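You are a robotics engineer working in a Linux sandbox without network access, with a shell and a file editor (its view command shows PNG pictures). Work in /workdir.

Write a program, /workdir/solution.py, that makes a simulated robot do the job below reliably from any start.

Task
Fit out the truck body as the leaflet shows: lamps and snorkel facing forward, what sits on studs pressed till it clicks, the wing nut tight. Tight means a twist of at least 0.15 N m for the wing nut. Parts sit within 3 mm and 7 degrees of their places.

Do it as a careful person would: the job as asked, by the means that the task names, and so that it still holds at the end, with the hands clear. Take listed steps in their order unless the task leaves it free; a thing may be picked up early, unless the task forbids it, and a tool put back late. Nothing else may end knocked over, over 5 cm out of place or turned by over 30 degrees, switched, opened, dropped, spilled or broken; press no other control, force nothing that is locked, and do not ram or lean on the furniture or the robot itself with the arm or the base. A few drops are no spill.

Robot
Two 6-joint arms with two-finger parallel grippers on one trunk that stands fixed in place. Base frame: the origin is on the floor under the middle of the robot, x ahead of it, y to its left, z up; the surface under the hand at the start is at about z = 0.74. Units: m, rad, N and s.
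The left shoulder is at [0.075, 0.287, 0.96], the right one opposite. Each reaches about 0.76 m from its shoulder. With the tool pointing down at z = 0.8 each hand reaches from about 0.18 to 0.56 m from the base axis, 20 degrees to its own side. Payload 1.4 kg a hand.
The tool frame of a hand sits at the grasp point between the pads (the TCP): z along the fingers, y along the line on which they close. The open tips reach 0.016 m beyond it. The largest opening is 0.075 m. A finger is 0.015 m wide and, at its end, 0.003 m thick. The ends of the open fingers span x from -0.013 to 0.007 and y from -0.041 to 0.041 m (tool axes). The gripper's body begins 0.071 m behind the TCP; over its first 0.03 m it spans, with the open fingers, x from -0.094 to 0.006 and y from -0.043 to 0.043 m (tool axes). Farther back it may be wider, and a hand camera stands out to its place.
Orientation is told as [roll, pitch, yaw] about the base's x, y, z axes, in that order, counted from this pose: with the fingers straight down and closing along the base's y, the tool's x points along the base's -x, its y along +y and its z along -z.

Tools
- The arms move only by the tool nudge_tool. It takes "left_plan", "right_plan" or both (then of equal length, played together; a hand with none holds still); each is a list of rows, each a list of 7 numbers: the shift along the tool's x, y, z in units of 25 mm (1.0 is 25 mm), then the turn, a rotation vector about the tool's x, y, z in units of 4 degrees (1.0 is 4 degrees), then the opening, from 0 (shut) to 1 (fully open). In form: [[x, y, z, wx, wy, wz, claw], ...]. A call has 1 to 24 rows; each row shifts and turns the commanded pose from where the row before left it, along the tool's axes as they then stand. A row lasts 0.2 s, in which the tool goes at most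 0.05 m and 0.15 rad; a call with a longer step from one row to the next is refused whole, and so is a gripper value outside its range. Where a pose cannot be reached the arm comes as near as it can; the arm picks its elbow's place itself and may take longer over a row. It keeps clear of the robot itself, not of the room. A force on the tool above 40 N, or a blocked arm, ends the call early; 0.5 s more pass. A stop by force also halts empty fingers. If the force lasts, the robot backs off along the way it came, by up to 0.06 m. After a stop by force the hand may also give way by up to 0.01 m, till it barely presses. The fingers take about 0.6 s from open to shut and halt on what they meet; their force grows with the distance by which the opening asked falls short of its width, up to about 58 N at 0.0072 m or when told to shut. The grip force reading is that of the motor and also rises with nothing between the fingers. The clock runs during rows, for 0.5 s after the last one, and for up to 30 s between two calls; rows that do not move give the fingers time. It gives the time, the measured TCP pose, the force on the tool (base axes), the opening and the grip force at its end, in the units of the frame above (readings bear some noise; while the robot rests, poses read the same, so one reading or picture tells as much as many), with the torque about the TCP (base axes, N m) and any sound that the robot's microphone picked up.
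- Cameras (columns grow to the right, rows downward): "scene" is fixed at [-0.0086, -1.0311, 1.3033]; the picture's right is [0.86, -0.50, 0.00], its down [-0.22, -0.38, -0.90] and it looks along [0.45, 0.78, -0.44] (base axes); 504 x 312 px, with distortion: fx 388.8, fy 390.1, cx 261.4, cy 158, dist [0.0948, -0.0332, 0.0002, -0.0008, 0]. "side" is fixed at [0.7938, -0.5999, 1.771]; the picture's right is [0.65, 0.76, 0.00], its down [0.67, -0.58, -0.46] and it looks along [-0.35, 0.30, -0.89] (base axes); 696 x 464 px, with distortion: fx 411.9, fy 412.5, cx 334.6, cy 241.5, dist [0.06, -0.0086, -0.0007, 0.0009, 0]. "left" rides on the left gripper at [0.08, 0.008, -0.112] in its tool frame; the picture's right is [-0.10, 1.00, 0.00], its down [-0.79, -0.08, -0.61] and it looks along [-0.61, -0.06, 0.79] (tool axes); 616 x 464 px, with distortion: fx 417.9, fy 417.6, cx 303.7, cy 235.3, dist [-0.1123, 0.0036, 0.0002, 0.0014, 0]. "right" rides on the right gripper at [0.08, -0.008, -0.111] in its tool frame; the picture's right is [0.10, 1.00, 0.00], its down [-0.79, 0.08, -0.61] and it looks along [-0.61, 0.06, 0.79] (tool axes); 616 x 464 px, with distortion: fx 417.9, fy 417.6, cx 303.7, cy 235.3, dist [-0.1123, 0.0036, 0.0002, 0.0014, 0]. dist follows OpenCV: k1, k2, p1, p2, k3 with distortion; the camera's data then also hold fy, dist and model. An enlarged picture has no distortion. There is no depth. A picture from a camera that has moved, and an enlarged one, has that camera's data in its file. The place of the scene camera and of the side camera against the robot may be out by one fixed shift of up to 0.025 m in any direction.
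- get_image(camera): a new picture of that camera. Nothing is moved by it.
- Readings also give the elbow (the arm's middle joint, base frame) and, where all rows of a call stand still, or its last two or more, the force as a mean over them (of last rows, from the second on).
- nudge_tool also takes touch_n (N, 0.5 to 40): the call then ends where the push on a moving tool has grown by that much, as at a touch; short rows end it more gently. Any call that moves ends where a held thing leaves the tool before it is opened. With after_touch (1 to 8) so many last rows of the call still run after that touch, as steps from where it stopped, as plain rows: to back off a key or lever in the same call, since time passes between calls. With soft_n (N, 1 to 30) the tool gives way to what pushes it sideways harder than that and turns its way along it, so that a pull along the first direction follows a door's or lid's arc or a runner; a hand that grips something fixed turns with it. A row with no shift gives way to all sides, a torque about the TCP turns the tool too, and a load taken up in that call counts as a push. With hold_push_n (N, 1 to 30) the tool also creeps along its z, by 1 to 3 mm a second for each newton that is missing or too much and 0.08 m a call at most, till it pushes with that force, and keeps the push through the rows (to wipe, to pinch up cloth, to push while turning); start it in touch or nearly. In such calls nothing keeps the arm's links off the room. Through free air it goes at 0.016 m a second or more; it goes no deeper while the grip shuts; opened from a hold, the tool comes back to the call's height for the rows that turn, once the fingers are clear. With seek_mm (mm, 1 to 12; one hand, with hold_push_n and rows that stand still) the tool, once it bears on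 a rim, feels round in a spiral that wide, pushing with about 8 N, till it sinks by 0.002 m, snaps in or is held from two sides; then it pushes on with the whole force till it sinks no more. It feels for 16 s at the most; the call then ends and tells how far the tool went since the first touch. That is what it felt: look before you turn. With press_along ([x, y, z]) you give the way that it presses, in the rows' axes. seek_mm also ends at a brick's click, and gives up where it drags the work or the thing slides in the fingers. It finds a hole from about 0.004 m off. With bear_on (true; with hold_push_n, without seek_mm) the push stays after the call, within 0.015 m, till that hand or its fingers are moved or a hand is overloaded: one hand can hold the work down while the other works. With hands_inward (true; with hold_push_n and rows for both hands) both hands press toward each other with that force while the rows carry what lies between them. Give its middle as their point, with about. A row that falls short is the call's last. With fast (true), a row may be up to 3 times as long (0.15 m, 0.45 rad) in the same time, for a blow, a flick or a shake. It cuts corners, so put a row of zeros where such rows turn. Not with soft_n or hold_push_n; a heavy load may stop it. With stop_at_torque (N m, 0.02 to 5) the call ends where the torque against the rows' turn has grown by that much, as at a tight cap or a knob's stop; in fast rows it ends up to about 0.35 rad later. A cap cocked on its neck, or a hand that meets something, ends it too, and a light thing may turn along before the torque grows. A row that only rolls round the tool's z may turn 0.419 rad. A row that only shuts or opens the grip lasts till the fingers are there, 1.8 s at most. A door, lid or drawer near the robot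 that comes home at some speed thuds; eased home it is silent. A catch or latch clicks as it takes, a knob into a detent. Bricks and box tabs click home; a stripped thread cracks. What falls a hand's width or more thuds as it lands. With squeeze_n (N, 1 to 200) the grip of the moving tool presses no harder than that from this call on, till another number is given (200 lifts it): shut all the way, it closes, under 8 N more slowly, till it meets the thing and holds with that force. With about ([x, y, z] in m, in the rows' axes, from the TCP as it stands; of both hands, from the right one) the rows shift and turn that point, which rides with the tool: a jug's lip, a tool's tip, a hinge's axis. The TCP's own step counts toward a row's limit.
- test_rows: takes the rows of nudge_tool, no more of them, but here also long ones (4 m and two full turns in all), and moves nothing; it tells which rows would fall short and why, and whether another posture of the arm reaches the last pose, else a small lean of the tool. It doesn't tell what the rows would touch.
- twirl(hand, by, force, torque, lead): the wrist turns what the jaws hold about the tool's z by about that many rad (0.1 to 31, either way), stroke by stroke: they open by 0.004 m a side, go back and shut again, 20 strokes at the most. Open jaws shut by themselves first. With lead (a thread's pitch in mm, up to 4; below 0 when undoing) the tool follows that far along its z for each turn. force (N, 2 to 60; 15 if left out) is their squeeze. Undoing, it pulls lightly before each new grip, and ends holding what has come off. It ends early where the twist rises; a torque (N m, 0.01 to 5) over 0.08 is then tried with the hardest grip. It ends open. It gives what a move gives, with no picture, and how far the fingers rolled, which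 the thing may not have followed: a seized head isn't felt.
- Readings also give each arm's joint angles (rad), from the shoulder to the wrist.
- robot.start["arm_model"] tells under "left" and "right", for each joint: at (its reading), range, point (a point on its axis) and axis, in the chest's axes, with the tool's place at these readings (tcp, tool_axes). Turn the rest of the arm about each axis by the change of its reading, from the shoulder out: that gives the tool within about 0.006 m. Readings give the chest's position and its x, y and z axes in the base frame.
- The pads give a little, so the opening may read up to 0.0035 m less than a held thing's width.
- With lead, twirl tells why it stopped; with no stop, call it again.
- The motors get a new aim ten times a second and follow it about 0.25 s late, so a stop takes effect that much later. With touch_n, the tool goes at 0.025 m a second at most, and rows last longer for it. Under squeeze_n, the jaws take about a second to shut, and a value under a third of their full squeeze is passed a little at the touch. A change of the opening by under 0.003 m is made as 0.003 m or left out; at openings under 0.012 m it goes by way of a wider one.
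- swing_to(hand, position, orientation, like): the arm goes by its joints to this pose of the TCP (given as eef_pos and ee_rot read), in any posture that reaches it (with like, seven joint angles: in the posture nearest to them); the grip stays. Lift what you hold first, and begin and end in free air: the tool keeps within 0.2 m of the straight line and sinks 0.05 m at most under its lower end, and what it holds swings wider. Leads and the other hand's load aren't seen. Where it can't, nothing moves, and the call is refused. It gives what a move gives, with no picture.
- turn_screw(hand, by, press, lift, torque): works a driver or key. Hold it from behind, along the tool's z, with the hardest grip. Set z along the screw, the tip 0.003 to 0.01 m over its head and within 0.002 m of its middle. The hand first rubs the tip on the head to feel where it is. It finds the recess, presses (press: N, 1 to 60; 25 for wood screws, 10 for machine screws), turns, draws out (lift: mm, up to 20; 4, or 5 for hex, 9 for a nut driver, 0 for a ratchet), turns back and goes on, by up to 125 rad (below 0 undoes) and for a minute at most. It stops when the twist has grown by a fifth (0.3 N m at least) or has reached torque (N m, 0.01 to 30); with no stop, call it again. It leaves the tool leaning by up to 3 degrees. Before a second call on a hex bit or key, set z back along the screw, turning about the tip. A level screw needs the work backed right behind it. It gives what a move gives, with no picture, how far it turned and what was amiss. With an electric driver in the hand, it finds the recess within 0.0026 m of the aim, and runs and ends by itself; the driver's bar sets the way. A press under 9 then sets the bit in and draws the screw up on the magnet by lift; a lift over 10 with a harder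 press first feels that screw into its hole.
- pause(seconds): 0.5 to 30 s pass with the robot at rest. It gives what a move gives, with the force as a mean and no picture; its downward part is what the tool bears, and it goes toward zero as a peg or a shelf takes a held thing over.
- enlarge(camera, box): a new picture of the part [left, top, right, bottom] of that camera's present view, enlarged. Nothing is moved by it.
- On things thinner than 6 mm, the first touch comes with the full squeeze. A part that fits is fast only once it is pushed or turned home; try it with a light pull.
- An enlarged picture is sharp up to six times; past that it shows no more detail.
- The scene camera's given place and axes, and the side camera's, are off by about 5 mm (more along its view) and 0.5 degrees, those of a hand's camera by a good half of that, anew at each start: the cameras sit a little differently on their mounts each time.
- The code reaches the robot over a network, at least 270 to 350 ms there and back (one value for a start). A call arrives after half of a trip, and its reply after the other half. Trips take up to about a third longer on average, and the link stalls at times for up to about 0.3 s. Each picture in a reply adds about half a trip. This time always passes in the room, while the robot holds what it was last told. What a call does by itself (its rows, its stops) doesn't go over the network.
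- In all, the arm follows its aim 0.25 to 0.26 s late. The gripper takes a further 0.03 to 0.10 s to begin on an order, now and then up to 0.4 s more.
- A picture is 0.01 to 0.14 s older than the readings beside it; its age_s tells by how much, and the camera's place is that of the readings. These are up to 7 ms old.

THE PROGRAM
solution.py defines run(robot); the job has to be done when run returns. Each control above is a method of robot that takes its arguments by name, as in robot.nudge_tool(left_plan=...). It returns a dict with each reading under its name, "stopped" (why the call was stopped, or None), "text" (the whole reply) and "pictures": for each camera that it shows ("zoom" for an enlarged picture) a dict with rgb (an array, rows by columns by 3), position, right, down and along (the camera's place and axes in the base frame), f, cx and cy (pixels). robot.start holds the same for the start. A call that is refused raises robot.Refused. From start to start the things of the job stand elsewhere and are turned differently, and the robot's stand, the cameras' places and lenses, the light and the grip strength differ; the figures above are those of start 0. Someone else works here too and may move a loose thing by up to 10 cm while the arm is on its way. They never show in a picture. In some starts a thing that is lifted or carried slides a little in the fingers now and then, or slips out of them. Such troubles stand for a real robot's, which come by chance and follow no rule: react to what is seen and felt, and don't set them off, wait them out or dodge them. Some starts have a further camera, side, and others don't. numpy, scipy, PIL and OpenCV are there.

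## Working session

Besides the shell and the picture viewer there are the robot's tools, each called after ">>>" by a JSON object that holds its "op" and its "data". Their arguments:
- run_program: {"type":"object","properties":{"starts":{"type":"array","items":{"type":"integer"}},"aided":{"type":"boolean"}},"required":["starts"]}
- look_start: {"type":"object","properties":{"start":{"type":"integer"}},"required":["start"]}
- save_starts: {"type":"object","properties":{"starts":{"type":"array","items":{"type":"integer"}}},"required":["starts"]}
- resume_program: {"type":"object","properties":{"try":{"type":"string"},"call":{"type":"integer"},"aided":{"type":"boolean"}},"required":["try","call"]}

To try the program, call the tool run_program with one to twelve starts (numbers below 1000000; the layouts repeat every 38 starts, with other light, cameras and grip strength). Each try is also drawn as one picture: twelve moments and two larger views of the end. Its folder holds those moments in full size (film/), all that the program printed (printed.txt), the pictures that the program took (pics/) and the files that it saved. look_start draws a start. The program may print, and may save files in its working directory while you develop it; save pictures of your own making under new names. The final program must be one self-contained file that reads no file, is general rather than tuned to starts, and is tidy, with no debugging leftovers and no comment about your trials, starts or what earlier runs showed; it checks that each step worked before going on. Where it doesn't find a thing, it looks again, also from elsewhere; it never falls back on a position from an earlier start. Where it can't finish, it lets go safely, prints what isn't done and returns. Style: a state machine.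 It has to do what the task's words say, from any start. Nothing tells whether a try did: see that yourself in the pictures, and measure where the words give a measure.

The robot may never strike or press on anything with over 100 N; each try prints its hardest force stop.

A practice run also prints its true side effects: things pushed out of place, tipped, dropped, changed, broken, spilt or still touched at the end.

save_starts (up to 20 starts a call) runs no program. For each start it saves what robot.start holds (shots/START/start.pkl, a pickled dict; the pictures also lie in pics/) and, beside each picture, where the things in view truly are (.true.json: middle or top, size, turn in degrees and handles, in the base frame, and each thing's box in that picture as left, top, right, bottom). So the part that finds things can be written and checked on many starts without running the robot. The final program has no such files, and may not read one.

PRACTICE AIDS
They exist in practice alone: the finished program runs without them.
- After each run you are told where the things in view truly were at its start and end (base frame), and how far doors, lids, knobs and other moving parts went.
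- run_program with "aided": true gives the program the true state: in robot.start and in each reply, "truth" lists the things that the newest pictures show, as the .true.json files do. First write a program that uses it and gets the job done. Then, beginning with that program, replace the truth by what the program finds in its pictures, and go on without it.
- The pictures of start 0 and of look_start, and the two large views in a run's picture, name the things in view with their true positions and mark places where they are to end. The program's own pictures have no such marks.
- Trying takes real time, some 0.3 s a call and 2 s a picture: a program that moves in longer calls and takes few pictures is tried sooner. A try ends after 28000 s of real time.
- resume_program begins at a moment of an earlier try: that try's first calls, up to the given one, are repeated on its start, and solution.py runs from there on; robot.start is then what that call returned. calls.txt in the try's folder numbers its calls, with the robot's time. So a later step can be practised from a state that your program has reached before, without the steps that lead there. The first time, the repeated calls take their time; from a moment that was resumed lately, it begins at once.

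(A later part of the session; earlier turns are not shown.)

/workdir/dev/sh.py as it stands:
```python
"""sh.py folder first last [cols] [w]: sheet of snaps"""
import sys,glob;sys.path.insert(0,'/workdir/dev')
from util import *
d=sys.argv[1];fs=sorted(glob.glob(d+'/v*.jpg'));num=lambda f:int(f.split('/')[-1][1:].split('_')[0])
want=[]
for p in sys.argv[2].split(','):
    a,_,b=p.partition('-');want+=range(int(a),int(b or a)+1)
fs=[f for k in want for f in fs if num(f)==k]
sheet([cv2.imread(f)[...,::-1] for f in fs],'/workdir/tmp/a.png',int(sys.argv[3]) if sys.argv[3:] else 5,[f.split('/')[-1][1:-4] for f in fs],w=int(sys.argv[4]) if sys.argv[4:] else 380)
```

```bash
cd /workdir && cat src/j_hands.py
```

```text
# ---------------------------------------------------------------- taking, leaving and fitting things

TOUCH = 3.0   # N, with which a thing is set down or slid about
PRESS = 24.0  # N, with which it is pressed home
TOW = 7.5     # N, with which the truck slides
HEAVIEST = 6  # N, more than any part weighs
TIGHT = 0.45  # N m, at which the wrist finds the nut tight, whatever its own friction takes
STROKES = 22  # more half turns than its thread is long
LONGEST_TOW = np.array([0.025, 0.025, 0, 0, 0, 0.12])  # how much further the hand may aim when the truck lags


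def winding(start, tool):
    """How far a tool has been wound on clockwise from a pose."""
    return (heading_of(start) - heading_of(tool) + 1) % (2 * np.pi) - 1


class Handler:
    def __init__(self, surveyor):
        self.surveyor, self.driver, self.world, self.random = surveyor, surveyor.driver, surveyor.world, surveyor.random

    def go(self, arm, *tools):
        """Travels to the first of some tool poses that is within reach."""
        postures, margins = arm.posture(np.array(tools))
        good = np.flatnonzero((margins > 0.03) | (margins == margins.max()) & (margins > 0))
        if not len(good):
            raise Trouble(f'the {arm.hand} arm cannot reach there')
        self.driver.travel(arm, postures[good[0]])

    def watch(self, arm, things, *zoom):
        return self.surveyor.look(self.world.cameras[arm.hand], things, *zoom)

    def sees(self, arm, thing, leeway, least=GLIMPSE):
        """Whether the hand's camera shows a thing where it should be, or within some leeway (mm, degrees). None if it is hidden."""
        things = [thing] + ([thing.parent] if isinstance(thing.parent, Thing) else [])
        seen = self.watch(arm, things, thing.middle, max(1.5 * thing.solid.radius, 0.03), thing, max(least, 0.58)).get(thing)
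        if seen is False:
            self.world.doubt(thing, spread_about(thing.pose, thing.middle, *leeway))
            seen = self.watch(arm, things, thing.middle, 1.5 * thing.solid.radius + 0.02, thing, least).get(thing)
        return seen

    def confirm(self, arm, thing, least=GLIMPSE, leeway=((3, 3, 0.5), (1, 1, 8))):
        if self.sees(arm, thing, leeway, least) is False:
            raise Astray(thing)

    def opening_for(self, thing, grasp):
        """As wide as the neighbours allow."""
        widers = np.array([6, 9, 13, 18, 24]) * MM
        rooms = clearance(sweeps(thing.pose @ grasp.tool, grasp.width + widers), self.world.obstacles(), TABLE_Z - MM, 0.01)
        return np.clip(grasp.width + widers[(rooms + 0.05 * widers).argmax()], 0.013, OPEN)

    def take(self, arm, thing, grasp):
        """Shuts the fingers on a thing."""
        def goal(back):
            return thing.pose @ grasp.tool @ shift(-back * Z)
        log('TAKE', thing.name, arm.hand, grasp.pinch.point, grasp.pinch.axis, 'lean', lean(goal(0)) / DEG, 'q', arm.posture(goal(0))[0])  # dev
        opening = self.opening_for(thing, grasp)
        self.driver.grip(arm, min(opening, arm.opening))
        self.go(arm, goal(BACK_OFF), goal(0.03), goal(0.022))
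        self.driver.grip(arm, opening)
        self.watch(arm, self.world.things)
        self.confirm(arm, thing, thing.likeness if thing.parent is None else GLIMPSE)
        if thing.name == 'snorkel':
            self.surveyor.check_facing(self.world.cameras[arm.hand], thing)
        for back, within, pace in ((0.017, 1.5 * MM, 0.008), (0, 0.8 * MM, 0.005)):
            self.driver.glide(arm, goal(back), pace=pace)
            self.confirm(arm, thing)
            self.driver.settle(arm, goal(back), yardstick(arm.pose, [carry(arm.pose, 0.012 * Z)], tilt=0.02), within * (1 + (thing.name == 'truck')), 5)
        if grasp.pinch.skims:
            self.land(arm, carry(arm.pose, 0.016 * Z), (placed(arm.pose, hand_balls(arm.width)) @ (0, 0, 1, -1)).min() - thing.bottom)
        self.driver.grip(arm, 0)
        log('  shut', arm.width / MM, 'of', grasp.width / MM, self.driver.reply[arm.hand + '_finger_force'], step_of(inv(goal(0)) @ arm.pose) * UNITS)  # dev
        if not (arm.width > 1.5 * MM if grasp.rough else -min(4.5 * MM, 0.7 * grasp.width) < arm.width - grasp.width < 3 * MM):
            self.back_off(arm)
            self.world.doubt(thing, lying_spread(thing.solid, thing.pose, 5, 10))
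            self.confirm(arm, thing, thing.likeness)
            raise Trouble(f'the fingers missed the {thing.name}')
        arm.hold = arm.width

    def lift(self, arm, thing, grasp, height):
        """Lifts what the fingers have shut on, and sees how it lies in them."""
        start, base = arm.pose, thing.parent
        self.world.hand_over(thing, arm)
        arm.held = thing
        if not grasp.rough:
            about = adjoint(inv(thing.local) @ shift(carry(thing.local, np.multiply(grasp.pinch.point, MM))))
            self.world.doubt(thing, about @ spread_of((0.5, 3, 0.5), (3, 2, 3)) @ about.T)
            self.world.fuse(arm, thing, inv(grasp.tool), inv(about @ spread_of((100, 0.4, 100), (4, 90, 4)) @ about.T))
        self.driver.glide(arm, shift(height * Z) @ start, free=False)
        if arm.force[2] < -HEAVIEST:
            self.driver.glide(arm, start, free=False)
            self.release(arm, base)
            raise Trouble(f'the {thing.name} does not come off')
        if not grasp.rough:
            self.check_hold(arm)
        log('  in hand', step_of(thing.local @ grasp.tool) * UNITS, np.sqrt(np.diag(self.world.spread_between(arm, thing))) * UNITS)  # dev

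    def check_hold(self, arm):
        if arm.emptied or self.sees(arm, arm.held, (3, 8)) is False:
            raise Trouble(f'the {arm.held.name} is not in the fingers as it should be')

    def release(self, arm, parent):
        thing, arm.held = arm.held, None
        self.world.hand_over(thing, parent)
        self.world.doubt(thing, spread_of(1.2, 1.5))
        self.back_off(arm)

    def back_off(self, arm):
        self.driver.grip(arm, max(arm.width + 8 * MM, 0.013))
        self.driver.glide(arm, arm.pose @ shift(-BACK_OFF * Z), free=False)

    def tow(self, arm, truck, goal):
        """Slides the truck to a pose by the wall that the fingers have shut on."""
        hold, lead = inv(truck.pose) @ arm.pose, np.zeros(6)
        way = unit(goal[:3, 3] - truck.pose[:3, 3])
        for place in list(slide(truck.pose, goal, 0.015)) + [goal] * 2:
            q, before = arm.posture(displaced(place, lead) @ hold)[0], arm.pose
            aim = q + arm.leads(q, np.sign(q - arm.q)) + self.driver.offsets(arm, TOW * way, truck.pose[:3, 3])
            self.driver.bear(arm, np.linspace(arm.aim, aim, 6)[1:])
            turn = heading_of(arm.pose @ inv(before))
            truck.local = shift((arm.pose - before)[:3, 3] * (1, 1, 0) + before[:3, 3]) @ pose(rot_z(turn)) @ shift(-before[:3, 3]) @ truck.local
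            self.world.doubt(truck, spread_about(truck.pose, arm.pose[:3, 3], (2, 2, 0.2), (0.2, 0.2, 1.5)))
            if arm.emptied:
                raise Trouble('the truck has slipped out of the fingers')
            self.watch(arm, [truck])
            miss = np.r_[(place - truck.pose)[:2, 3], 0, 0, 0, heading_of(place @ inv(truck.pose))]
            lead = (lead + 0.5 * miss).clip(-LONGEST_TOW, LONGEST_TOW)
            log('  tow', miss * UNITS, lead * UNITS, arm.force, truly(truck))  # dev
            if apart(truck.pose, place, 0.035, 12 * DEG):
                raise Trouble('the truck does not follow the hand')
            if not apart(truck.pose, goal, 0.004, 1.5 * DEG):
                break
        self.ease(arm)
        self.back_off(arm)
        self.world.lay(truck, self.world.cameras[arm.hand])
        self.confirm(arm, truck)

    def bearings(self, arm, point):
        """How a point on the hand moves for a turn of the shoulder that lowers it, of the trunk, and of the wrist as it slides on."""
        points, axes, _ = chain(arm.hand, arm.q)
        ways = np.cross(axes, point - points)
        wrist = np.sign(ways[3, 2])
        return ways[1], ways[0], wrist * (ways[3] - ways[1] * ways[3, 2] / ways[1, 2]), wrist

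    def land(self, arm, point, drop, force=TOUCH):
        """Lowers a point on the hand by the shoulder till it bears on something."""
        shoulder = np.eye(6)[1]
        start = arm.q + arm.leads(arm.q, shoulder)
        touch = start - shoulder * max(drop, 0) / self.bearings(arm, point)[0][2]
        push = self.driver.offsets(arm, -force * Z, point)
        self.driver.bear(arm, [start, touch] + [touch + share * push for share in (0.25, 0.5, 0.75, 1, 1)])

    def ease(self, arm):
        """Takes all force off what the hand touches."""
        rest = arm.q + arm.leads(arm.q, 0)
        self.driver.play(arm, np.linspace(arm.aim, rest, 3 + int(np.abs(rest - arm.aim).max() / 0.05))[1:])

    def put_down(self, arm, place, rough, insist=False):
        """Leaves the held thing at a pose on the table. False, and still holding it, if it does not get down there."""
        thing = arm.held

        def goal(height):
            return shift(height * Z) @ place @ inv(thing.local)
        log('PUT', thing.name, place[:3, 3], 'lean', lean(goal(0)) / DEG)  # dev
        self.go(arm, goal(0.04), goal(0.02))
        self.watch(arm, [one for one in self.world.things if one is not thing])
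        if not rough:
            self.sees(arm, thing, (4, 12))
        if arm.emptied:
            raise Trouble(f'the {thing.name} has slipped out of the fingers')
        with contextlib.suppress(Trouble):
            self.driver.glide(arm, goal(0.005 + 0.004 * rough), pace=0.007)
            self.driver.settle(arm, goal(0.005 + 0.004 * rough), yardstick(arm.pose, [thing.middle], 0.3 * np.eye(3), 0.05), 1.2 * MM, 3)
        floor = carry(place, thing.solid.corners)[:, 2].min()
        self.land(arm, carry(arm.pose, 0.01 * Z), thing.bottom - floor, 2)
        log('  landed', (carry(thing.pose, thing.solid.corners)[:, 2].min() - TABLE_Z) / MM, step_of(inv(place) @ thing.pose) * UNITS)  # dev
        self.ease(arm)
        if not (rough or insist) and thing.bottom > floor + 6 * MM:
            return False
        self.release(arm, None)
        self.world.lay(thing, self.world.cameras[arm.hand], floor)
        self.confirm(arm, thing, thing.likeness, ((6, 6, 0.3), (1, 1, 20)))
        return True

    def retreat(self, arm):
        """Gets a hand out into free air. What has slipped from it is lost."""
        if arm.held is not None and arm.emptied:
            self.world.lose(arm.held)
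            arm.held = None
        if self.driver.room(arm, arm.q[None], self.driver.bulk(arm), self.world.obstacles(arm), False)[0] < 0.01:
            self.ease(arm)
            if arm.held is None and arm.opening == 0:
                self.driver.grip(arm, max(arm.width + 8 * MM, 0.013))
            ways = [shift(0.025 * Z) @ arm.pose, arm.pose @ shift(-0.03 * Z)]
            self.driver.glide(arm, ways[arm.held is None], free=False)

    # -------- on the truck

    def study(self, arm):
        """Looks closely at the held thing and at what is on the truck."""
        thing, truck = arm.held, self.world.named('truck')[0]
        things = [one for one in self.world.things if one is thing or one.rides_on(truck)]
        middle = carry(thing.pose, thing.solid.middle * (1, 1, 0.3))
        if self.watch(arm, things, middle, max(1.4 * thing.solid.radius, 0.05)).get(thing) is False:
            self.check_hold(arm)

    def approach(self, arm, base, seat):
        """Brings the held thing over its seat, and makes sure of it and of the truck."""
        thing, truck = arm.held, self.world.named('truck')[0]
        self.world.doubt(truck, lying_spread(truck.solid, truck.pose, 0.4, 0.1, 0))
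        for _ in range(2):
            tool = base.pose @ shift(thing.kind.entry * MM * Z) @ seat @ inv(thing.local)
            self.go(arm, *[shift(height * Z) @ tool for height in (0.04, 0.03, 0.02, 0.012)])
            self.world.doubt(thing, spread_of(0.3, 0.5))
            seen = self.watch(arm, self.world.things)
            if any(seen[one] for one in seen if one.rides_on(truck)) or not self.surveyor.has_shifted(truck, seen.get(truck) is False):
                break
        self.check_hold(arm)

    def hover(self, arm, base, seat, short, above=3.5 * MM):
        """Brings the held thing to where the shoulder alone will lower it onto its studs, or some way short of them."""
        thing = arm.held
        for attempt in range(4):
            down, _, onward, _ = self.bearings(arm, thing.foot)
            way = down / down[2]
            goal = shift(above * way - short * unit(onward)) @ base.pose @ shift(thing.kind.entry * MM * Z) @ seat @ inv(thing.local)
            rows = yardstick(arm.pose, thing.kind.feet(thing.pose), np.eye(3) - np.outer(way, Z) + 0.2 * np.outer(Z, Z), 0.025)
            miss = norm(rows @ step_of(inv(arm.pose) @ goal))
            log('  hover', miss / MM, step_of(inv(base.pose @ seat) @ thing.pose) * UNITS, np.sqrt(np.diag(self.world.spread_between(base, thing))) * UNITS)  # dev
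            if attempt and miss < (0.6 + 0.3 * attempt) * MM:
                return
            if gap(arm.pose, goal)[0] > 6 * MM and attempt < 2:
                self.driver.glide(arm, goal, pace=0.007)
            else:
                self.driver.settle(arm, goal, rows, 0.6 * MM, 5)
            self.study(arm)

    def feel(self, arm, centre, reach):
        """Sweeps the held thing from side to side on top of its studs, creeping on. True once it has dropped onto them or is held by them."""
        point = first = arm.held.foot
        drag, urge, swing, caught = 0.35 * TOUCH, 0.014, reach + 1.5 * MM, 0
        for side in SIDES * 6:
            _, sideways, onward, wrist = self.bearings(arm, point)
            across, q = side * unit(sideways), arm.q.copy()
            q[0] += side * ((centre - point) @ across + swing) / norm(sideways)
            q[3] += wrist * urge
            lead = self.driver.offsets(arm, drag * across, point).clip((-1, -1, -1, -1, -0.015, -0.01), (1, 1, 1, 1, 0.015, 0.01))
            aim = q + arm.leads(q, np.array([side, 1, 0, 0, 0, 0])) + lead + self.driver.offsets(arm, -TOUCH * Z, point)
            self.driver.bear(arm, [arm.aim + share * (aim - arm.aim) for share in (0.6, 0.75, 0.9, 1)])
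            before, point = point, arm.held.foot
            log('   feel', (point - centre) @ unit(sideways) / MM, (point - centre) @ unit(onward) / MM, 'drag', drag, 'urge', urge / MM, 'sunk', (first - point)[2] / MM)  # dev
            caught = (caught + 1) * (drag > 0.65 * TOUCH and (point - before) @ across < 5 * MM)
            if first[2] - point[2] > 2.8 * MM or caught == 3:
                return True
            if (point - centre) @ unit(onward) > reach or abs((point - centre) @ across) > swing + 4 * MM:
                break
            drag = np.clip(drag + 0.1 * (swing - (point - centre) @ across) / MM, 0, 0.8 * TOUCH)
            urge = np.clip(urge + 0.8 * (0.8 * MM - (point - before) @ unit(onward)) / norm(onward), -0.02, 0.06)
        return False

    def press(self, arm, point):
        """Pushes straight down on a point, harder and harder till there is a click, and eases off again."""
        rest, each = arm.q + arm.leads(arm.q, np.eye(6)[1]), self.driver.offsets(arm, -Z, point)
        forces = np.linspace(0, 1.35 * PRESS, 60)
        leads = norm(forward(arm.hand, rest + forces[:, None] * each)[:, :3, 3] - arm.read[:3, 3], axis=1)
        most, clicks = np.interp(LONGEST_LEAD, leads, forces), self.driver.clicks
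        for forces in ((0.25, 0.5, 0.7, 0.85, 1, 1), (1.1, 1.2, 1.35, 1.35)):
            going = self.driver.play(arm, [rest + min(share * PRESS, most) * each for share in forces])
            log('  press', min(forces[-1] * PRESS, most), 'F', arm.force, 'clicks', self.driver.clicks - clicks)  # dev
            if self.driver.clicks > clicks or not going or most <= PRESS:
                break
        self.driver.play(arm, np.linspace(arm.aim, rest, 5)[1:])
        self.ease(arm)
        return self.driver.clicks > clicks

    def sink(self, arm, base, seat):
        """Lowers a thing that has found its holder or post. False if it stays too high to be let go."""
        thing = arm.held
        for enough in (2, 3, 4, 5):
            height = (inv(base.pose @ seat) @ thing.pose)[2, 3]
            log('  sink', height / MM)  # dev
            if height < enough * MM:
                return True
            if height > 6 * MM:
                self.driver.glide(arm, shift(-(height - 3 * MM) * Z) @ arm.pose, pace=0.006, free=False)
            self.land(arm, thing.foot, min(height, 4 * MM))
        return height < 9 * MM

    def enter(self, arm, base, seat, attempt):
        """Sets the held thing on its studs, or in its holder, once. False if it stayed on top or went beside them."""
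        thing, entry = arm.held, arm.held.kind.entry * MM

        def height():
            return (thing.foot - thing.kind.feet(base.pose @ seat).mean(0))[2]
        self.hover(arm, base, seat, (0, 1, 2, 0, 3, -1)[attempt % 6] * MM)
        self.land(arm, thing.foot, height() - entry)
        log('  landed', step_of(inv(base.pose @ seat) @ thing.pose) * UNITS, 'F', arm.force)  # dev
        centre = thing.kind.feet(base.pose @ seat).mean(0)
        sunk = height() < entry - 3.2 * MM or self.feel(arm, centre, (2.5 + 0.3 * attempt) * MM) or height() < entry - 2.4 * MM
        return sunk and norm((thing.foot - centre)[:2]) < 5 * MM

    def seated(self, arm, base, seat):
        """Whether the camera shows the held thing some way down on its studs."""
        self.world.doubt(arm.held, spread_of(1, 2))
        self.study(arm)
        beside, above, tilt = arm.held.misfit(base.pose @ seat)
        log('  seated?', beside / MM, above / MM, tilt / DEG)  # dev
        return beside < 4 * MM and above < (arm.held.kind.entry - 2.2) * MM and tilt < 8 * DEG

    def withdraw(self, arm, base, seat):
        rise = (arm.held.kind.entry + 7) * MM - (inv(base.pose @ seat) @ arm.held.pose)[2, 3]
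        self.ease(arm)
        self.driver.glide(arm, shift(max(rise, 5 * MM) * Z) @ arm.pose, free=False)
        self.driver.anchor(arm)
        self.world.doubt(arm.held, spread_of(0.3, 0.7))
        self.study(arm)

    def poke(self, arm, thing, tool):
        """Presses a thing that sits on its studs home with the shut fingertips."""
        def goal(height):
            return shift(height * Z) @ thing.pose @ tool
        log('POKE', thing.name, arm.hand, 'lean', lean(goal(0)) / DEG)  # dev
        self.driver.grip(arm, 0)
        self.go(arm, goal(0.03), goal(0.02))
        self.watch(arm, self.world.things)
        self.driver.glide(arm, goal(0.005), pace=0.006)
        self.sees(arm, thing, (1, 2))
        tip = carry(arm.pose, 0.016 * Z)
        self.driver.settle(arm, goal(0.004), yardstick(arm.pose, [tip], np.diag((1, 1, 0.2))), 1.0 * MM, 5)
        self.land(arm, carry(arm.pose, 0.016 * Z), (arm.pose - goal(0))[2, 3] + 1.5 * MM)
        self.press(arm, carry(arm.pose, 0.016 * Z))
        self.world.doubt(thing, spread_of(1, 1))
        self.driver.glide(arm, shift(0.025 * Z) @ arm.pose, free=False)

    def stroke(self, arm, tool, post, angle, push):
        """Turns the nut by an angle, in two halves. False if it resists."""
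        for done in (0, angle / 2):
            if arm.moment[2] > 0.8 * TIGHT or not self.driver.wind(arm, wound(tool, post, done), post, angle / 2, push, stop_at_torque=0.85 * TIGHT):
                return False
        return arm.moment[2] < 0.8 * TIGHT

    def tighten(self, arm, tool, post, angle):
        """Twists the nut on bit by bit to just past the end of a stroke. True once the wrist feels it stand firm."""
        for _ in range(40):
            self.driver.wind(arm, arm.pose, post, (4 if abs(arm.moment[2]) > 0.4 * TIGHT else 6) * DEG)
            log('   tighten', 'M', arm.moment, 'F', arm.force, 'w', arm.width / MM, winding(tool, arm.pose) / DEG)  # dev
            if arm.moment[2] > TIGHT or arm.width < 3 * MM or winding(tool, arm.pose) > angle + 10 * DEG:
                break
        return arm.moment[2] > TIGHT and arm.width > 3 * MM

    def spot(self, arm, nut, height):
        """Sees how the nut is turned after a stroke: mostly it is in line with the fingers."""
        truck, seat = nut.parent, seats_of(JOB[-1])[0]
        for turn in heading_of(inv(truck.pose) @ arm.pose) + np.radians((105, 135, 165, 195, 225, 255)):
            self.world.put(nut, truck, pose(rot_z(turn), np.r_[seat[:2, 3], height]), spread_of((0.4, 0.4, 0.8), (1, 1, 12)))
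            if self.sees(arm, nut, (1, 15)) is not False:
                return
        raise Astray(nut)

    def screw(self, arm, nut, start, angle):
        """Strokes the nut on by its hub, each time from the same pose on the truck. The shutting fingers line its wings up."""
        truck, seat = nut.parent, seats_of(JOB[-1])[0]

        def tool():
            return shift(max(nut.misfit(truck.pose @ seat)[1] - 3 * MM, 0) * Z) @ truck.pose @ start
        self.driver.grip(arm, (WINGS.width + 7) * MM)
        self.go(arm, *[shift(height * Z) @ tool() for height in (0.045, 0.03, 0.022)])
        self.watch(arm, self.world.things)
        self.driver.glide(arm, shift(0.018 * Z) @ tool(), pace=0.008)
        self.confirm(arm, nut)
        self.driver.glide(arm, tool(), pace=0.005)
        for count in range(STROKES):
            self.sees(arm, nut, (2, 15))
            self.driver.settle(arm, tool(), yardstick(arm.pose, [carry(arm.pose, 0.012 * Z)], np.diag((1, 1, 0.9)), 0.008), 1.3 * MM, 3)
            post = carry(truck.pose, seat[:3, 3])
            self.driver.grip(arm, 0)
            width = arm.width  # dev
            free = self.stroke(arm, tool(), post, angle, TOUCH / (1 + count))
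            log('  stroke', count, free, 'M', arm.moment, 'F', arm.force, 'w', width / MM, arm.width / MM, 'turned', (heading_of(start) - heading_of(inv(truck.pose) @ arm.pose)) / DEG % 360)  # dev
            tight = not free and self.tighten(arm, tool(), post, angle)
            self.ease(arm)
            self.driver.grip(arm, (WINGS.width + 7) * MM)
            self.spot(arm, nut, max(nut.local[2, 3] - 0.5 * MM, seat[2, 3]))
            log('    nut', np.array(nut.misfit(truck.pose @ seat)) / (MM, MM, DEG), (heading_of(nut.local) - heading_of(inv(truck.pose) @ arm.pose)) / DEG % 180 - 90)  # dev
            self.driver.anchor(arm)
            if tight and nut.misfit(truck.pose @ seat)[1] < 3 * MM:
                keep(_LOG['job'], 'tight')  # dev
                return self.driver.glide(arm, shift(0.03 * Z) @ arm.pose, free=False)
            back = winding(tool(), arm.pose)
            self.driver.wind(arm, wound(tool(), post, back), post, -back)
        raise Trouble('the nut did not get tight')
```

```bash
cd /workdir && cat src/k_job.py
```

```text
# ---------------------------------------------------------------- the job, as a state machine: each state returns the next

PATIENCE = 9  # troubles after which a step is left till the others are done; after as many more it is given up


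class Job:
    def __init__(self, robot, world):
        self.world, self.driver = world, Driver(robot, world)
        self.surveyor, self.planner = Surveyor(self.driver), Planner(world)
        self.hands = Handler(self.surveyor)
        self.steps, self.fitted, self.failures = list(JOB), {}, collections.Counter()
        self.step = self.move = self.aim = self.berth = None
        self.heard = np.inf  # the clicks that there had been when the present part came to its base
        self.chores, self.trail = [], []  # things to be put aside, and where the truck has been

    def run(self, state):
        while state is not None:
            try:
                state = state()
            except Trouble as trouble:
                log('TROUBLE', state.__name__, trouble)  # dev
                state = self.note(trouble)

    def note(self, trouble):
        """Keeps in mind what went wrong, so that the next try differs."""
        if isinstance(trouble, Astray):
            self.world.lose(trouble.thing)
        if self.aim is not None:
            self.planner.shunned.append((self.move.arm, self.aim @ self.move.grasp.tool))
        self.failures[self.step] += 0.5 if isinstance(trouble, Astray) else 1
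        self.aim = None
        return self.recover if self.failures[self.step] < 3 * PATIENCE else self.finish

    @property
    def truck(self):
        if not self.world.named('truck'):
            raise Trouble('the truck was not found')
        return self.world.named('truck')[0]

    @property
    def clicked(self):
        return self.driver.clicks > self.heard

    def due(self, step, patience):
        below = {'nut': 'tyre'}.get(step.name, step.base)
        ready = below == 'truck' or any(done.name == below for done in self.fitted)
        return ready and step not in self.fitted and self.failures[step] < patience

    def survey(self):
        self.surveyor.survey()
        for thing in self.world.things:
            thing.home = thing.pose
        return self.choose

    def choose(self):
        keep(self)  # dev
        left = [step for patience in (PATIENCE, 2 * PATIENCE) for step in self.steps if self.due(step, patience)]
        if not left:
            return self.tidy
        self.step = 'berth'
        if self.berth is None and self.failures[self.step] < PATIENCE:
            ahead = [step for step in self.steps[self.steps.index(left[0]):] if step not in self.fitted]
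            self.berth, self.chores = self.planner.berth(self.truck, ahead, 1 + self.failures[left[0]] / 2)
            log('BERTH', self.truck.pose[:2, 3], self.berth[:2, 3], [thing.name for thing in self.chores])  # dev
        if self.berth is not None and (self.chores or apart(self.truck.pose, self.berth, 0.02, 6 * DEG)):
            return self.clear
        self.step, self.planner.reserved = left[0], []
        things = [thing for thing in self.world.named(self.step.name) if thing not in self.fitted.values()]
        if not things or not self.world.named(self.step.base):
            raise Trouble(f'no {self.step.name} was found')
        if self.step.name == 'nut' and on_post(things[0], self.truck):
            return self.screw
        self.move = self.planner.bring(things, seats_of(self.step), self.world.named(self.step.base)[0])
        return self.fetch

    def clear(self):
        """Takes the next thing out of the truck's way, or else goes on to tow it."""
        self.planner.reserved = self.planner.lane(self.truck, self.berth)
        if not self.chores:
            return self.tow
        thing = self.chores.pop(0)
        self.planner.stubborn[thing] += 1
        self.move = self.planner.aside(thing, self.berth)
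        return self.fetch

    def tow(self):
        self.move = move = self.planner.tow(self.truck, self.berth)
        self.aim, self.berth = move.thing.pose, None
        self.trail += [move.thing.pose] * (self.step != 'tidy')
        self.driver.park(self.driver.other(move.arm))
        self.hands.take(move.arm, move.thing, move.grasp)
        self.hands.tow(move.arm, move.thing, move.place)
        return self.choose

    def fetch(self):
        move = self.move
        rise = 0.02 + (move.thing.parent is not None) * move.thing.kind.entry * MM
        self.world.relabel(move.thing, move.twin)
        self.aim = move.thing.pose
        self.hands.take(move.arm, move.thing, move.grasp)
        move.origin = move.thing.pose if move.thing.parent is None else None
        self.hands.lift(move.arm, move.thing, move.grasp, rise)
        return self.put_down if move.base is None else self.fit

    def put_down(self):
        self.aim = self.move.place
        if not self.hands.put_down(self.move.arm, self.move.place, self.move.grasp.rough):
            self.planner.refused.append((self.move.thing.solid, self.move.place))
            raise Trouble(f'something is in the way of the {self.move.thing.name}')
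        self.planner.stubborn[self.move.thing] = 0
        return self.choose

    def fit(self):
        """Sets the held part on its studs and presses it, or lowers it into its holder, and lets go."""
        arm, thing, base, seat = self.move.arm, self.move.thing, self.move.base, self.move.place
        log('FIT', thing.name, arm.hand, 'lean', lean(base.pose @ seat @ inv(thing.local)) / DEG, 'q', arm.posture(base.pose @ seat @ inv(thing.local))[0])  # dev
        self.aim = base.pose @ seat
        self.hands.approach(arm, base, seat)
        self.heard = self.driver.clicks
        for attempt in range(7):
            done = self.hands.enter(arm, base, seat, attempt)
            if done and not self.clicked and thing.name not in ('rack', 'nut'):
                done = self.hands.sink(arm, base, seat) if thing.kind.crown is None else self.hands.press(arm, thing.foot) or self.hands.seated(arm, base, seat)
            if done or self.clicked:
                log('ENTERED', thing.name, attempt)  # dev
                return self.leave
            self.hands.withdraw(arm, base, seat)
        raise Trouble(f'the {thing.name} did not go into its place')

    def leave(self):
        if self.move.arm.held is not None:
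            self.hands.ease(self.move.arm)
            self.hands.release(self.move.arm, self.move.base)
        return self.check

    def check(self):
        """Sees that a part sits in its place, and presses it with the fingertips if it has not clicked yet."""
        arm, thing, base, seat = self.move.arm, self.move.thing, self.move.base, self.move.place
        self.aim = None
        for _ in range(4):
            seen = self.hands.sees(arm, thing, (2, 4))
            if seen is False and self.surveyor.has_shifted(self.truck, False):
                seen = self.hands.sees(arm, thing, (2, 4))
            beside, above, tilt = thing.misfit(base.pose @ seat)
            log('LEFT', thing.name, seen, self.clicked, step_of(inv(seat) @ thing.local) * UNITS, truly(thing))  # dev
            if not self.clicked and seen is False:
                raise Astray(thing)
            if thing.name == 'nut' and on_post(thing, base):
                return self.screw
            if not self.clicked and (beside > 4 * MM or tilt > 12 * DEG or (thing.kind.crown is None and above > 4 * MM)):
                raise Trouble(f'the {thing.name} does not sit in its place')
            if self.clicked or thing.kind.crown is None:
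                self.world.fuse(base, thing, seat, inv(spread_of(0.6, (0.5, 0.5, 0.5 if thing.kind.folds < 3 else 90))))
                self.fitted[self.step], self.heard, self.berth = thing, np.inf, None if thing.name == 'tyre' else self.berth
                return self.choose
            arm, tool = self.planner.poke(thing)
            self.hands.poke(arm, thing, tool)
            self.planner.shunned.append((arm, thing.pose @ tool))
        raise Trouble(f'the {thing.name} did not click')

    def screw(self):
        """Turns the nut that sits on its post till it is tight."""
        nut, truck = self.world.named('nut')[0], self.truck
        cost, arm, tool, angle = self.planner.strokes(truck.pose @ seats_of(self.step)[0], self.world.obstacles(nut))
        log('SCREW', cost, arm.hand, 'lean', lean(tool) / DEG, 'stroke', angle / DEG)  # dev
        keep(self, 'nut')  # dev
        if not np.isfinite(cost):
            raise Trouble('no hand can turn the nut')
        self.planner.shunned.append((arm, tool))
        self.hands.screw(arm, nut, inv(truck.pose) @ tool, angle)
        self.fitted[self.step] = nut
        return self.choose

    def recover(self):
        if self.clicked and self.move.arm.held is not None:
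            return self.leave
        for arm in self.world.arms.values():
            self.hands.retreat(arm)
            if arm.held is not None:
                self.hands.put_down(arm, self.planner.way_out(self.move), self.move.grasp.rough, True)
        if self.clicked:
            return self.check
        self.heard, self.berth = np.inf, None
        return self.search

    def search(self):
        if self.surveyor.missing():
            self.surveyor.search()
        return self.choose

    def tidy(self):
        """Brings the truck, and then the pallet, back to where they stood."""
        self.step, truck = 'tidy', self.truck
        if apart(truck.pose, truck.home, 0.038, 20 * DEG) and self.failures[self.step] < PATIENCE:
            berths = sorted((shift(way * 0.015 * X) @ truck.home for way in (-1, 0, 1)), key=lambda berth: abs(berth[0, 3] - 0.52))
            self.trail = [berth for berth in self.trail if apart(berth, truck.pose, 0.03, 10 * DEG) and apart(berth, truck.home, 0.03, 10 * DEG)]
            self.berth = min(berths + self.trail, key=lambda berth: len(self.planner.in_lane(truck, berth)))
            self.chores = self.planner.in_lane(truck, self.berth)
            return self.clear
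        self.planner.reserved = []
        for pallet in self.world.named('pallet'):
            if all(apart(pallet.pose, home, 0.04, 26 * DEG) for home in pallet.home @ pallet.kind.twins):
                self.move = self.planner.homeward(pallet)
                return self.fetch
        return self.finish

    def finish(self):
        """Lets go, takes the hands clear and tells what is not done."""
        for arm in self.world.arms.values():
            with contextlib.suppress(Trouble):
                if arm.held is not None:
                    self.hands.release(arm, None)
                self.driver.park(arm)
        undone = [step.name for step in self.steps if step not in self.fitted]
        print('Not fitted: ' + ', '.join(undone) if undone else 'Everything is fitted.')


def run(robot):
    job = Job(robot, World(robot.start))
    job.run(job.survey)
```

```bash
cd /workdir && rm -f tmp/a.png && python dev/sh.py runs/059_start83 135,137,139,142,145,147,149,151,152 3 500 && grep -n "PLAN rack\|no free place\|identify.*rack q" runs/059_start83/log.txt | head -40 | cut -c1-200
```

```text
45:   0.0   identify left ('rack', 'tyre', 'snorkel') [0.49 0.14 0.75] rack q 0.41 l 1.72 shown 0.13 room -17.50 [0.57 0.15 0.76]
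78:   0.0   identify right ('rack', 'tyre', 'snorkel') [0.53 -0.41 0.75] rack q 0.81 l 1.96 shown 1.00 room 40.00 [0.54 -0.41 0.76]
82:   0.0   identify right ('rack', 'tyre', 'snorkel') [0.44 -0.72 0.75] rack q 0.46 l 1.21 shown 0.45 room 40.00 [0.42 -0.77 0.76]
118:  56.4   identify left ('rack', 'tyre', 'snorkel') [0.48 0.14 0.75] rack q 0.58 l 1.66 shown 0.14 room -17.05 [0.57 0.16 0.76]
633: 759.0 PLAN rack direct 0.80 best 0.80 further 0.00 take 0.13 final 0.06 1
768: 898.9 PLAN rack direct 0.17 best 0.17 further 0.00 take 0.06 final 0.07 1
792: 936.9   identify right ('rack', 'tyre', 'snorkel') [0.18 -0.16 0.75] rack q 0.63 l 1.36 shown 0.32 room 40.00 [0.14 -0.15 0.76]
795: 936.9   identify right ('rack', 'tyre', 'snorkel') [0.34 -0.16 0.75] rack q 0.40 l 1.02 shown 0.10 room -28.00 [0.36 -0.10 0.76]
808: 949.5   identify right ('rack', 'tyre', 'snorkel') [0.18 -0.26 0.75] rack q 0.60 l 1.29 shown 0.33 room 40.00 [0.14 -0.23 0.76]
811: 949.5   identify right ('rack', 'tyre', 'snorkel') [0.31 -0.16 0.75] rack q 0.43 l 1.61 shown 0.08 room -27.70 [0.36 -0.10 0.76]
823: 965.2   identify right ('rack', 'tyre', 'snorkel') [0.51 0.15 0.75] rack q 0.61 l 1.76 shown 0.43 room -28.00 [0.47 0.18 0.76]
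826: 965.2   identify right ('rack', 'tyre', 'snorkel') [0.17 -0.08 0.75] rack q 0.55 l 1.47 shown 1.00 room 28.79 [0.20 -0.08 0.82]
840: 980.0   identify right ('rack', 'tyre', 'snorkel') [0.18 -0.30 0.75] rack q 0.55 l 1.10 shown 0.33 room 40.00 [0.14 -0.28 0.76]
852: 990.8   identify right ('rack', 'tyre', 'snorkel') [0.18 -0.47 0.75] rack q 0.62 l 1.55 shown 0.31 room 10.00 [0.14 -0.43 0.76]
855: 990.8   identify right ('rack', 'tyre', 'snorkel') [0.35 -0.17 0.75] rack q 0.51 l 2.00 shown 0.22 room -22.76 [0.37 -0.12 0.76]
871:1004.5   identify right ('rack', 'tyre', 'snorkel') [0.14 -0.46 0.75] rack q 0.48 l 1.54 shown 0.61 room 1.69 [0.13 -0.44 0.76]
874:1004.5   identify right ('rack', 'tyre', 'snorkel') [0.32 -0.16 0.75] rack q 0.48 l 1.96 shown 0.25 room -23.98 [0.36 -0.12 0.76]
890:1019.4   identify left ('rack', 'tyre', 'snorkel') [0.18 0.34 0.75] rack q 0.45 l 1.40 shown 0.43 room 40.00 [0.14 0.35 0.76]
912:1032.6   identify left ('rack', 'tyre', 'snorkel') [0.19 0.39 0.75] rack q 0.51 l 1.58 shown 0.46 room 40.00 [0.14 0.37 0.76]
918:1032.6   identify left ('rack', 'tyre', 'snorkel') [0.34 0.33 0.75] rack q 0.41 l 1.79 shown 0.14 room -28.00 [0.38 0.27 0.76]
928:1050.3   identify left ('rack', 'tyre', 'snorkel') [0.49 0.12 0.75] rack q 0.43 l 0.50 shown 0.30 room -28.00 [0.43 0.16 0.82]
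943:1060.8   identify right ('rack', 'tyre', 'snorkel') [0.19 -0.15 0.75] rack q 0.60 l 0.96 shown 0.23 room 40.00 [0.12 -0.17 0.76]
946:1060.8   identify right ('rack', 'tyre', 'snorkel') [0.33 -0.17 0.75] rack q 0.49 l 1.88 shown 0.17 room -22.82 [0.36 -0.12 0.76]
960:1075.1   identify right ('rack', 'tyre', 'snorkel') [0.18 -0.25 0.75] rack q 0.56 l 1.49 shown 0.37 room 40.00 [0.14 -0.21 0.76]
972:1084.2   identify left ('rack', 'tyre', 'snorkel') [0.50 0.13 0.75] rack q 0.76 l 2.18 shown 0.30 room -27.77 [0.43 0.04 0.76]
1057:1202.7   identify right ('rack', 'tyre', 'snorkel') [0.52 -0.75 0.75] rack q 0.52 l 1.19 shown 0.62 room 40.00 [0.44 -0.71 0.82]
1072:1216.0   identify right ('rack', 'tyre', 'snorkel') [0.64 0.23 0.75] rack q 0.79 l 1.95 shown 0.34 room -6.02 [0.58 0.26 0.76]
1081:1231.4   identify right ('rack', 'tyre', 'snorkel') [0.19 -0.73 0.75] rack q 0.49 l 0.60 shown 0.88 room 40.00 [0.25 -0.74 0.76]
1084:1231.4   identify right ('rack', 'tyre', 'snorkel') [0.48 -0.74 0.75] rack q 0.40 l 1.04 shown 0.32 room 40.00 [0.46 -0.74 0.76]
1100:1246.3   identify right ('rack', 'tyre', 'snorkel') [0.28 -0.01 0.75] rack q 0.44 l 1.20 shown 0.18 room -27.91 [0.33 -0.05 0.76]
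1103:1246.3   identify right ('rack', 'tyre', 'snorkel') [0.30 0.29 0.75] rack q 0.47 l 1.05 shown 0.11 room -17.53 [0.38 0.32 0.76]
1122:1259.8   identify left ('rack', 'tyre', 'snorkel') [0.61 0.13 0.75] rack q 0.81 l 1.58 shown 0.35 room -11.64 [0.55 0.10 0.76]
1130:1274.3   identify left ('rack', 'tyre', 'snorkel') [0.49 0.09 0.75] rack q 0.44 l 2.02 shown 0.47 room -28.00 [0.46 -0.03 0.76]
1148:1284.1   identify left ('rack', 'tyre', 'snorkel') [0.18 0.31 0.75] rack q 0.59 l 1.28 shown 0.26 room 40.00 [0.13 0.34 0.76]
1170:1295.8   identify left ('rack', 'tyre', 'snorkel') [0.18 0.37 0.75] rack q 0.45 l 1.78 shown 1.00 room 28.48 [0.20 0.41 0.82]
1188:1313.9   identify right ('rack', 'tyre', 'snorkel') [0.47 -0.84 0.75] rack q 0.36 l 1.27 shown 0.52 room 40.00 [0.50 -0.76 0.76]
1191:1313.9   identify right ('rack', 'tyre', 'snorkel') [0.19 -0.75 0.75] rack q 0.36 l 1.29 shown 0.97 room 40.00 [0.20 -0.71 0.82]
1203:1331.5   identify left ('rack', 'tyre', 'snorkel') [0.18 0.11 0.75] rack q 0.61 l 1.55 shown 0.50 room 40.00 [0.15 0.09 0.76]
1206:1331.5   identify left ('rack', 'tyre', 'snorkel') [0.20 -0.61 0.75] rack q 0.33 l 0.68 shown 0.68 room -0.16 [0.22 -0.53 0.82]
1217:1349.1   identify right ('rack', 'tyre', 'snorkel') [0.71 0.31 0.75] rack q 0.53 l 1.50 shown 0.34 room -7.29 [0.63 0.30 0.76]
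```

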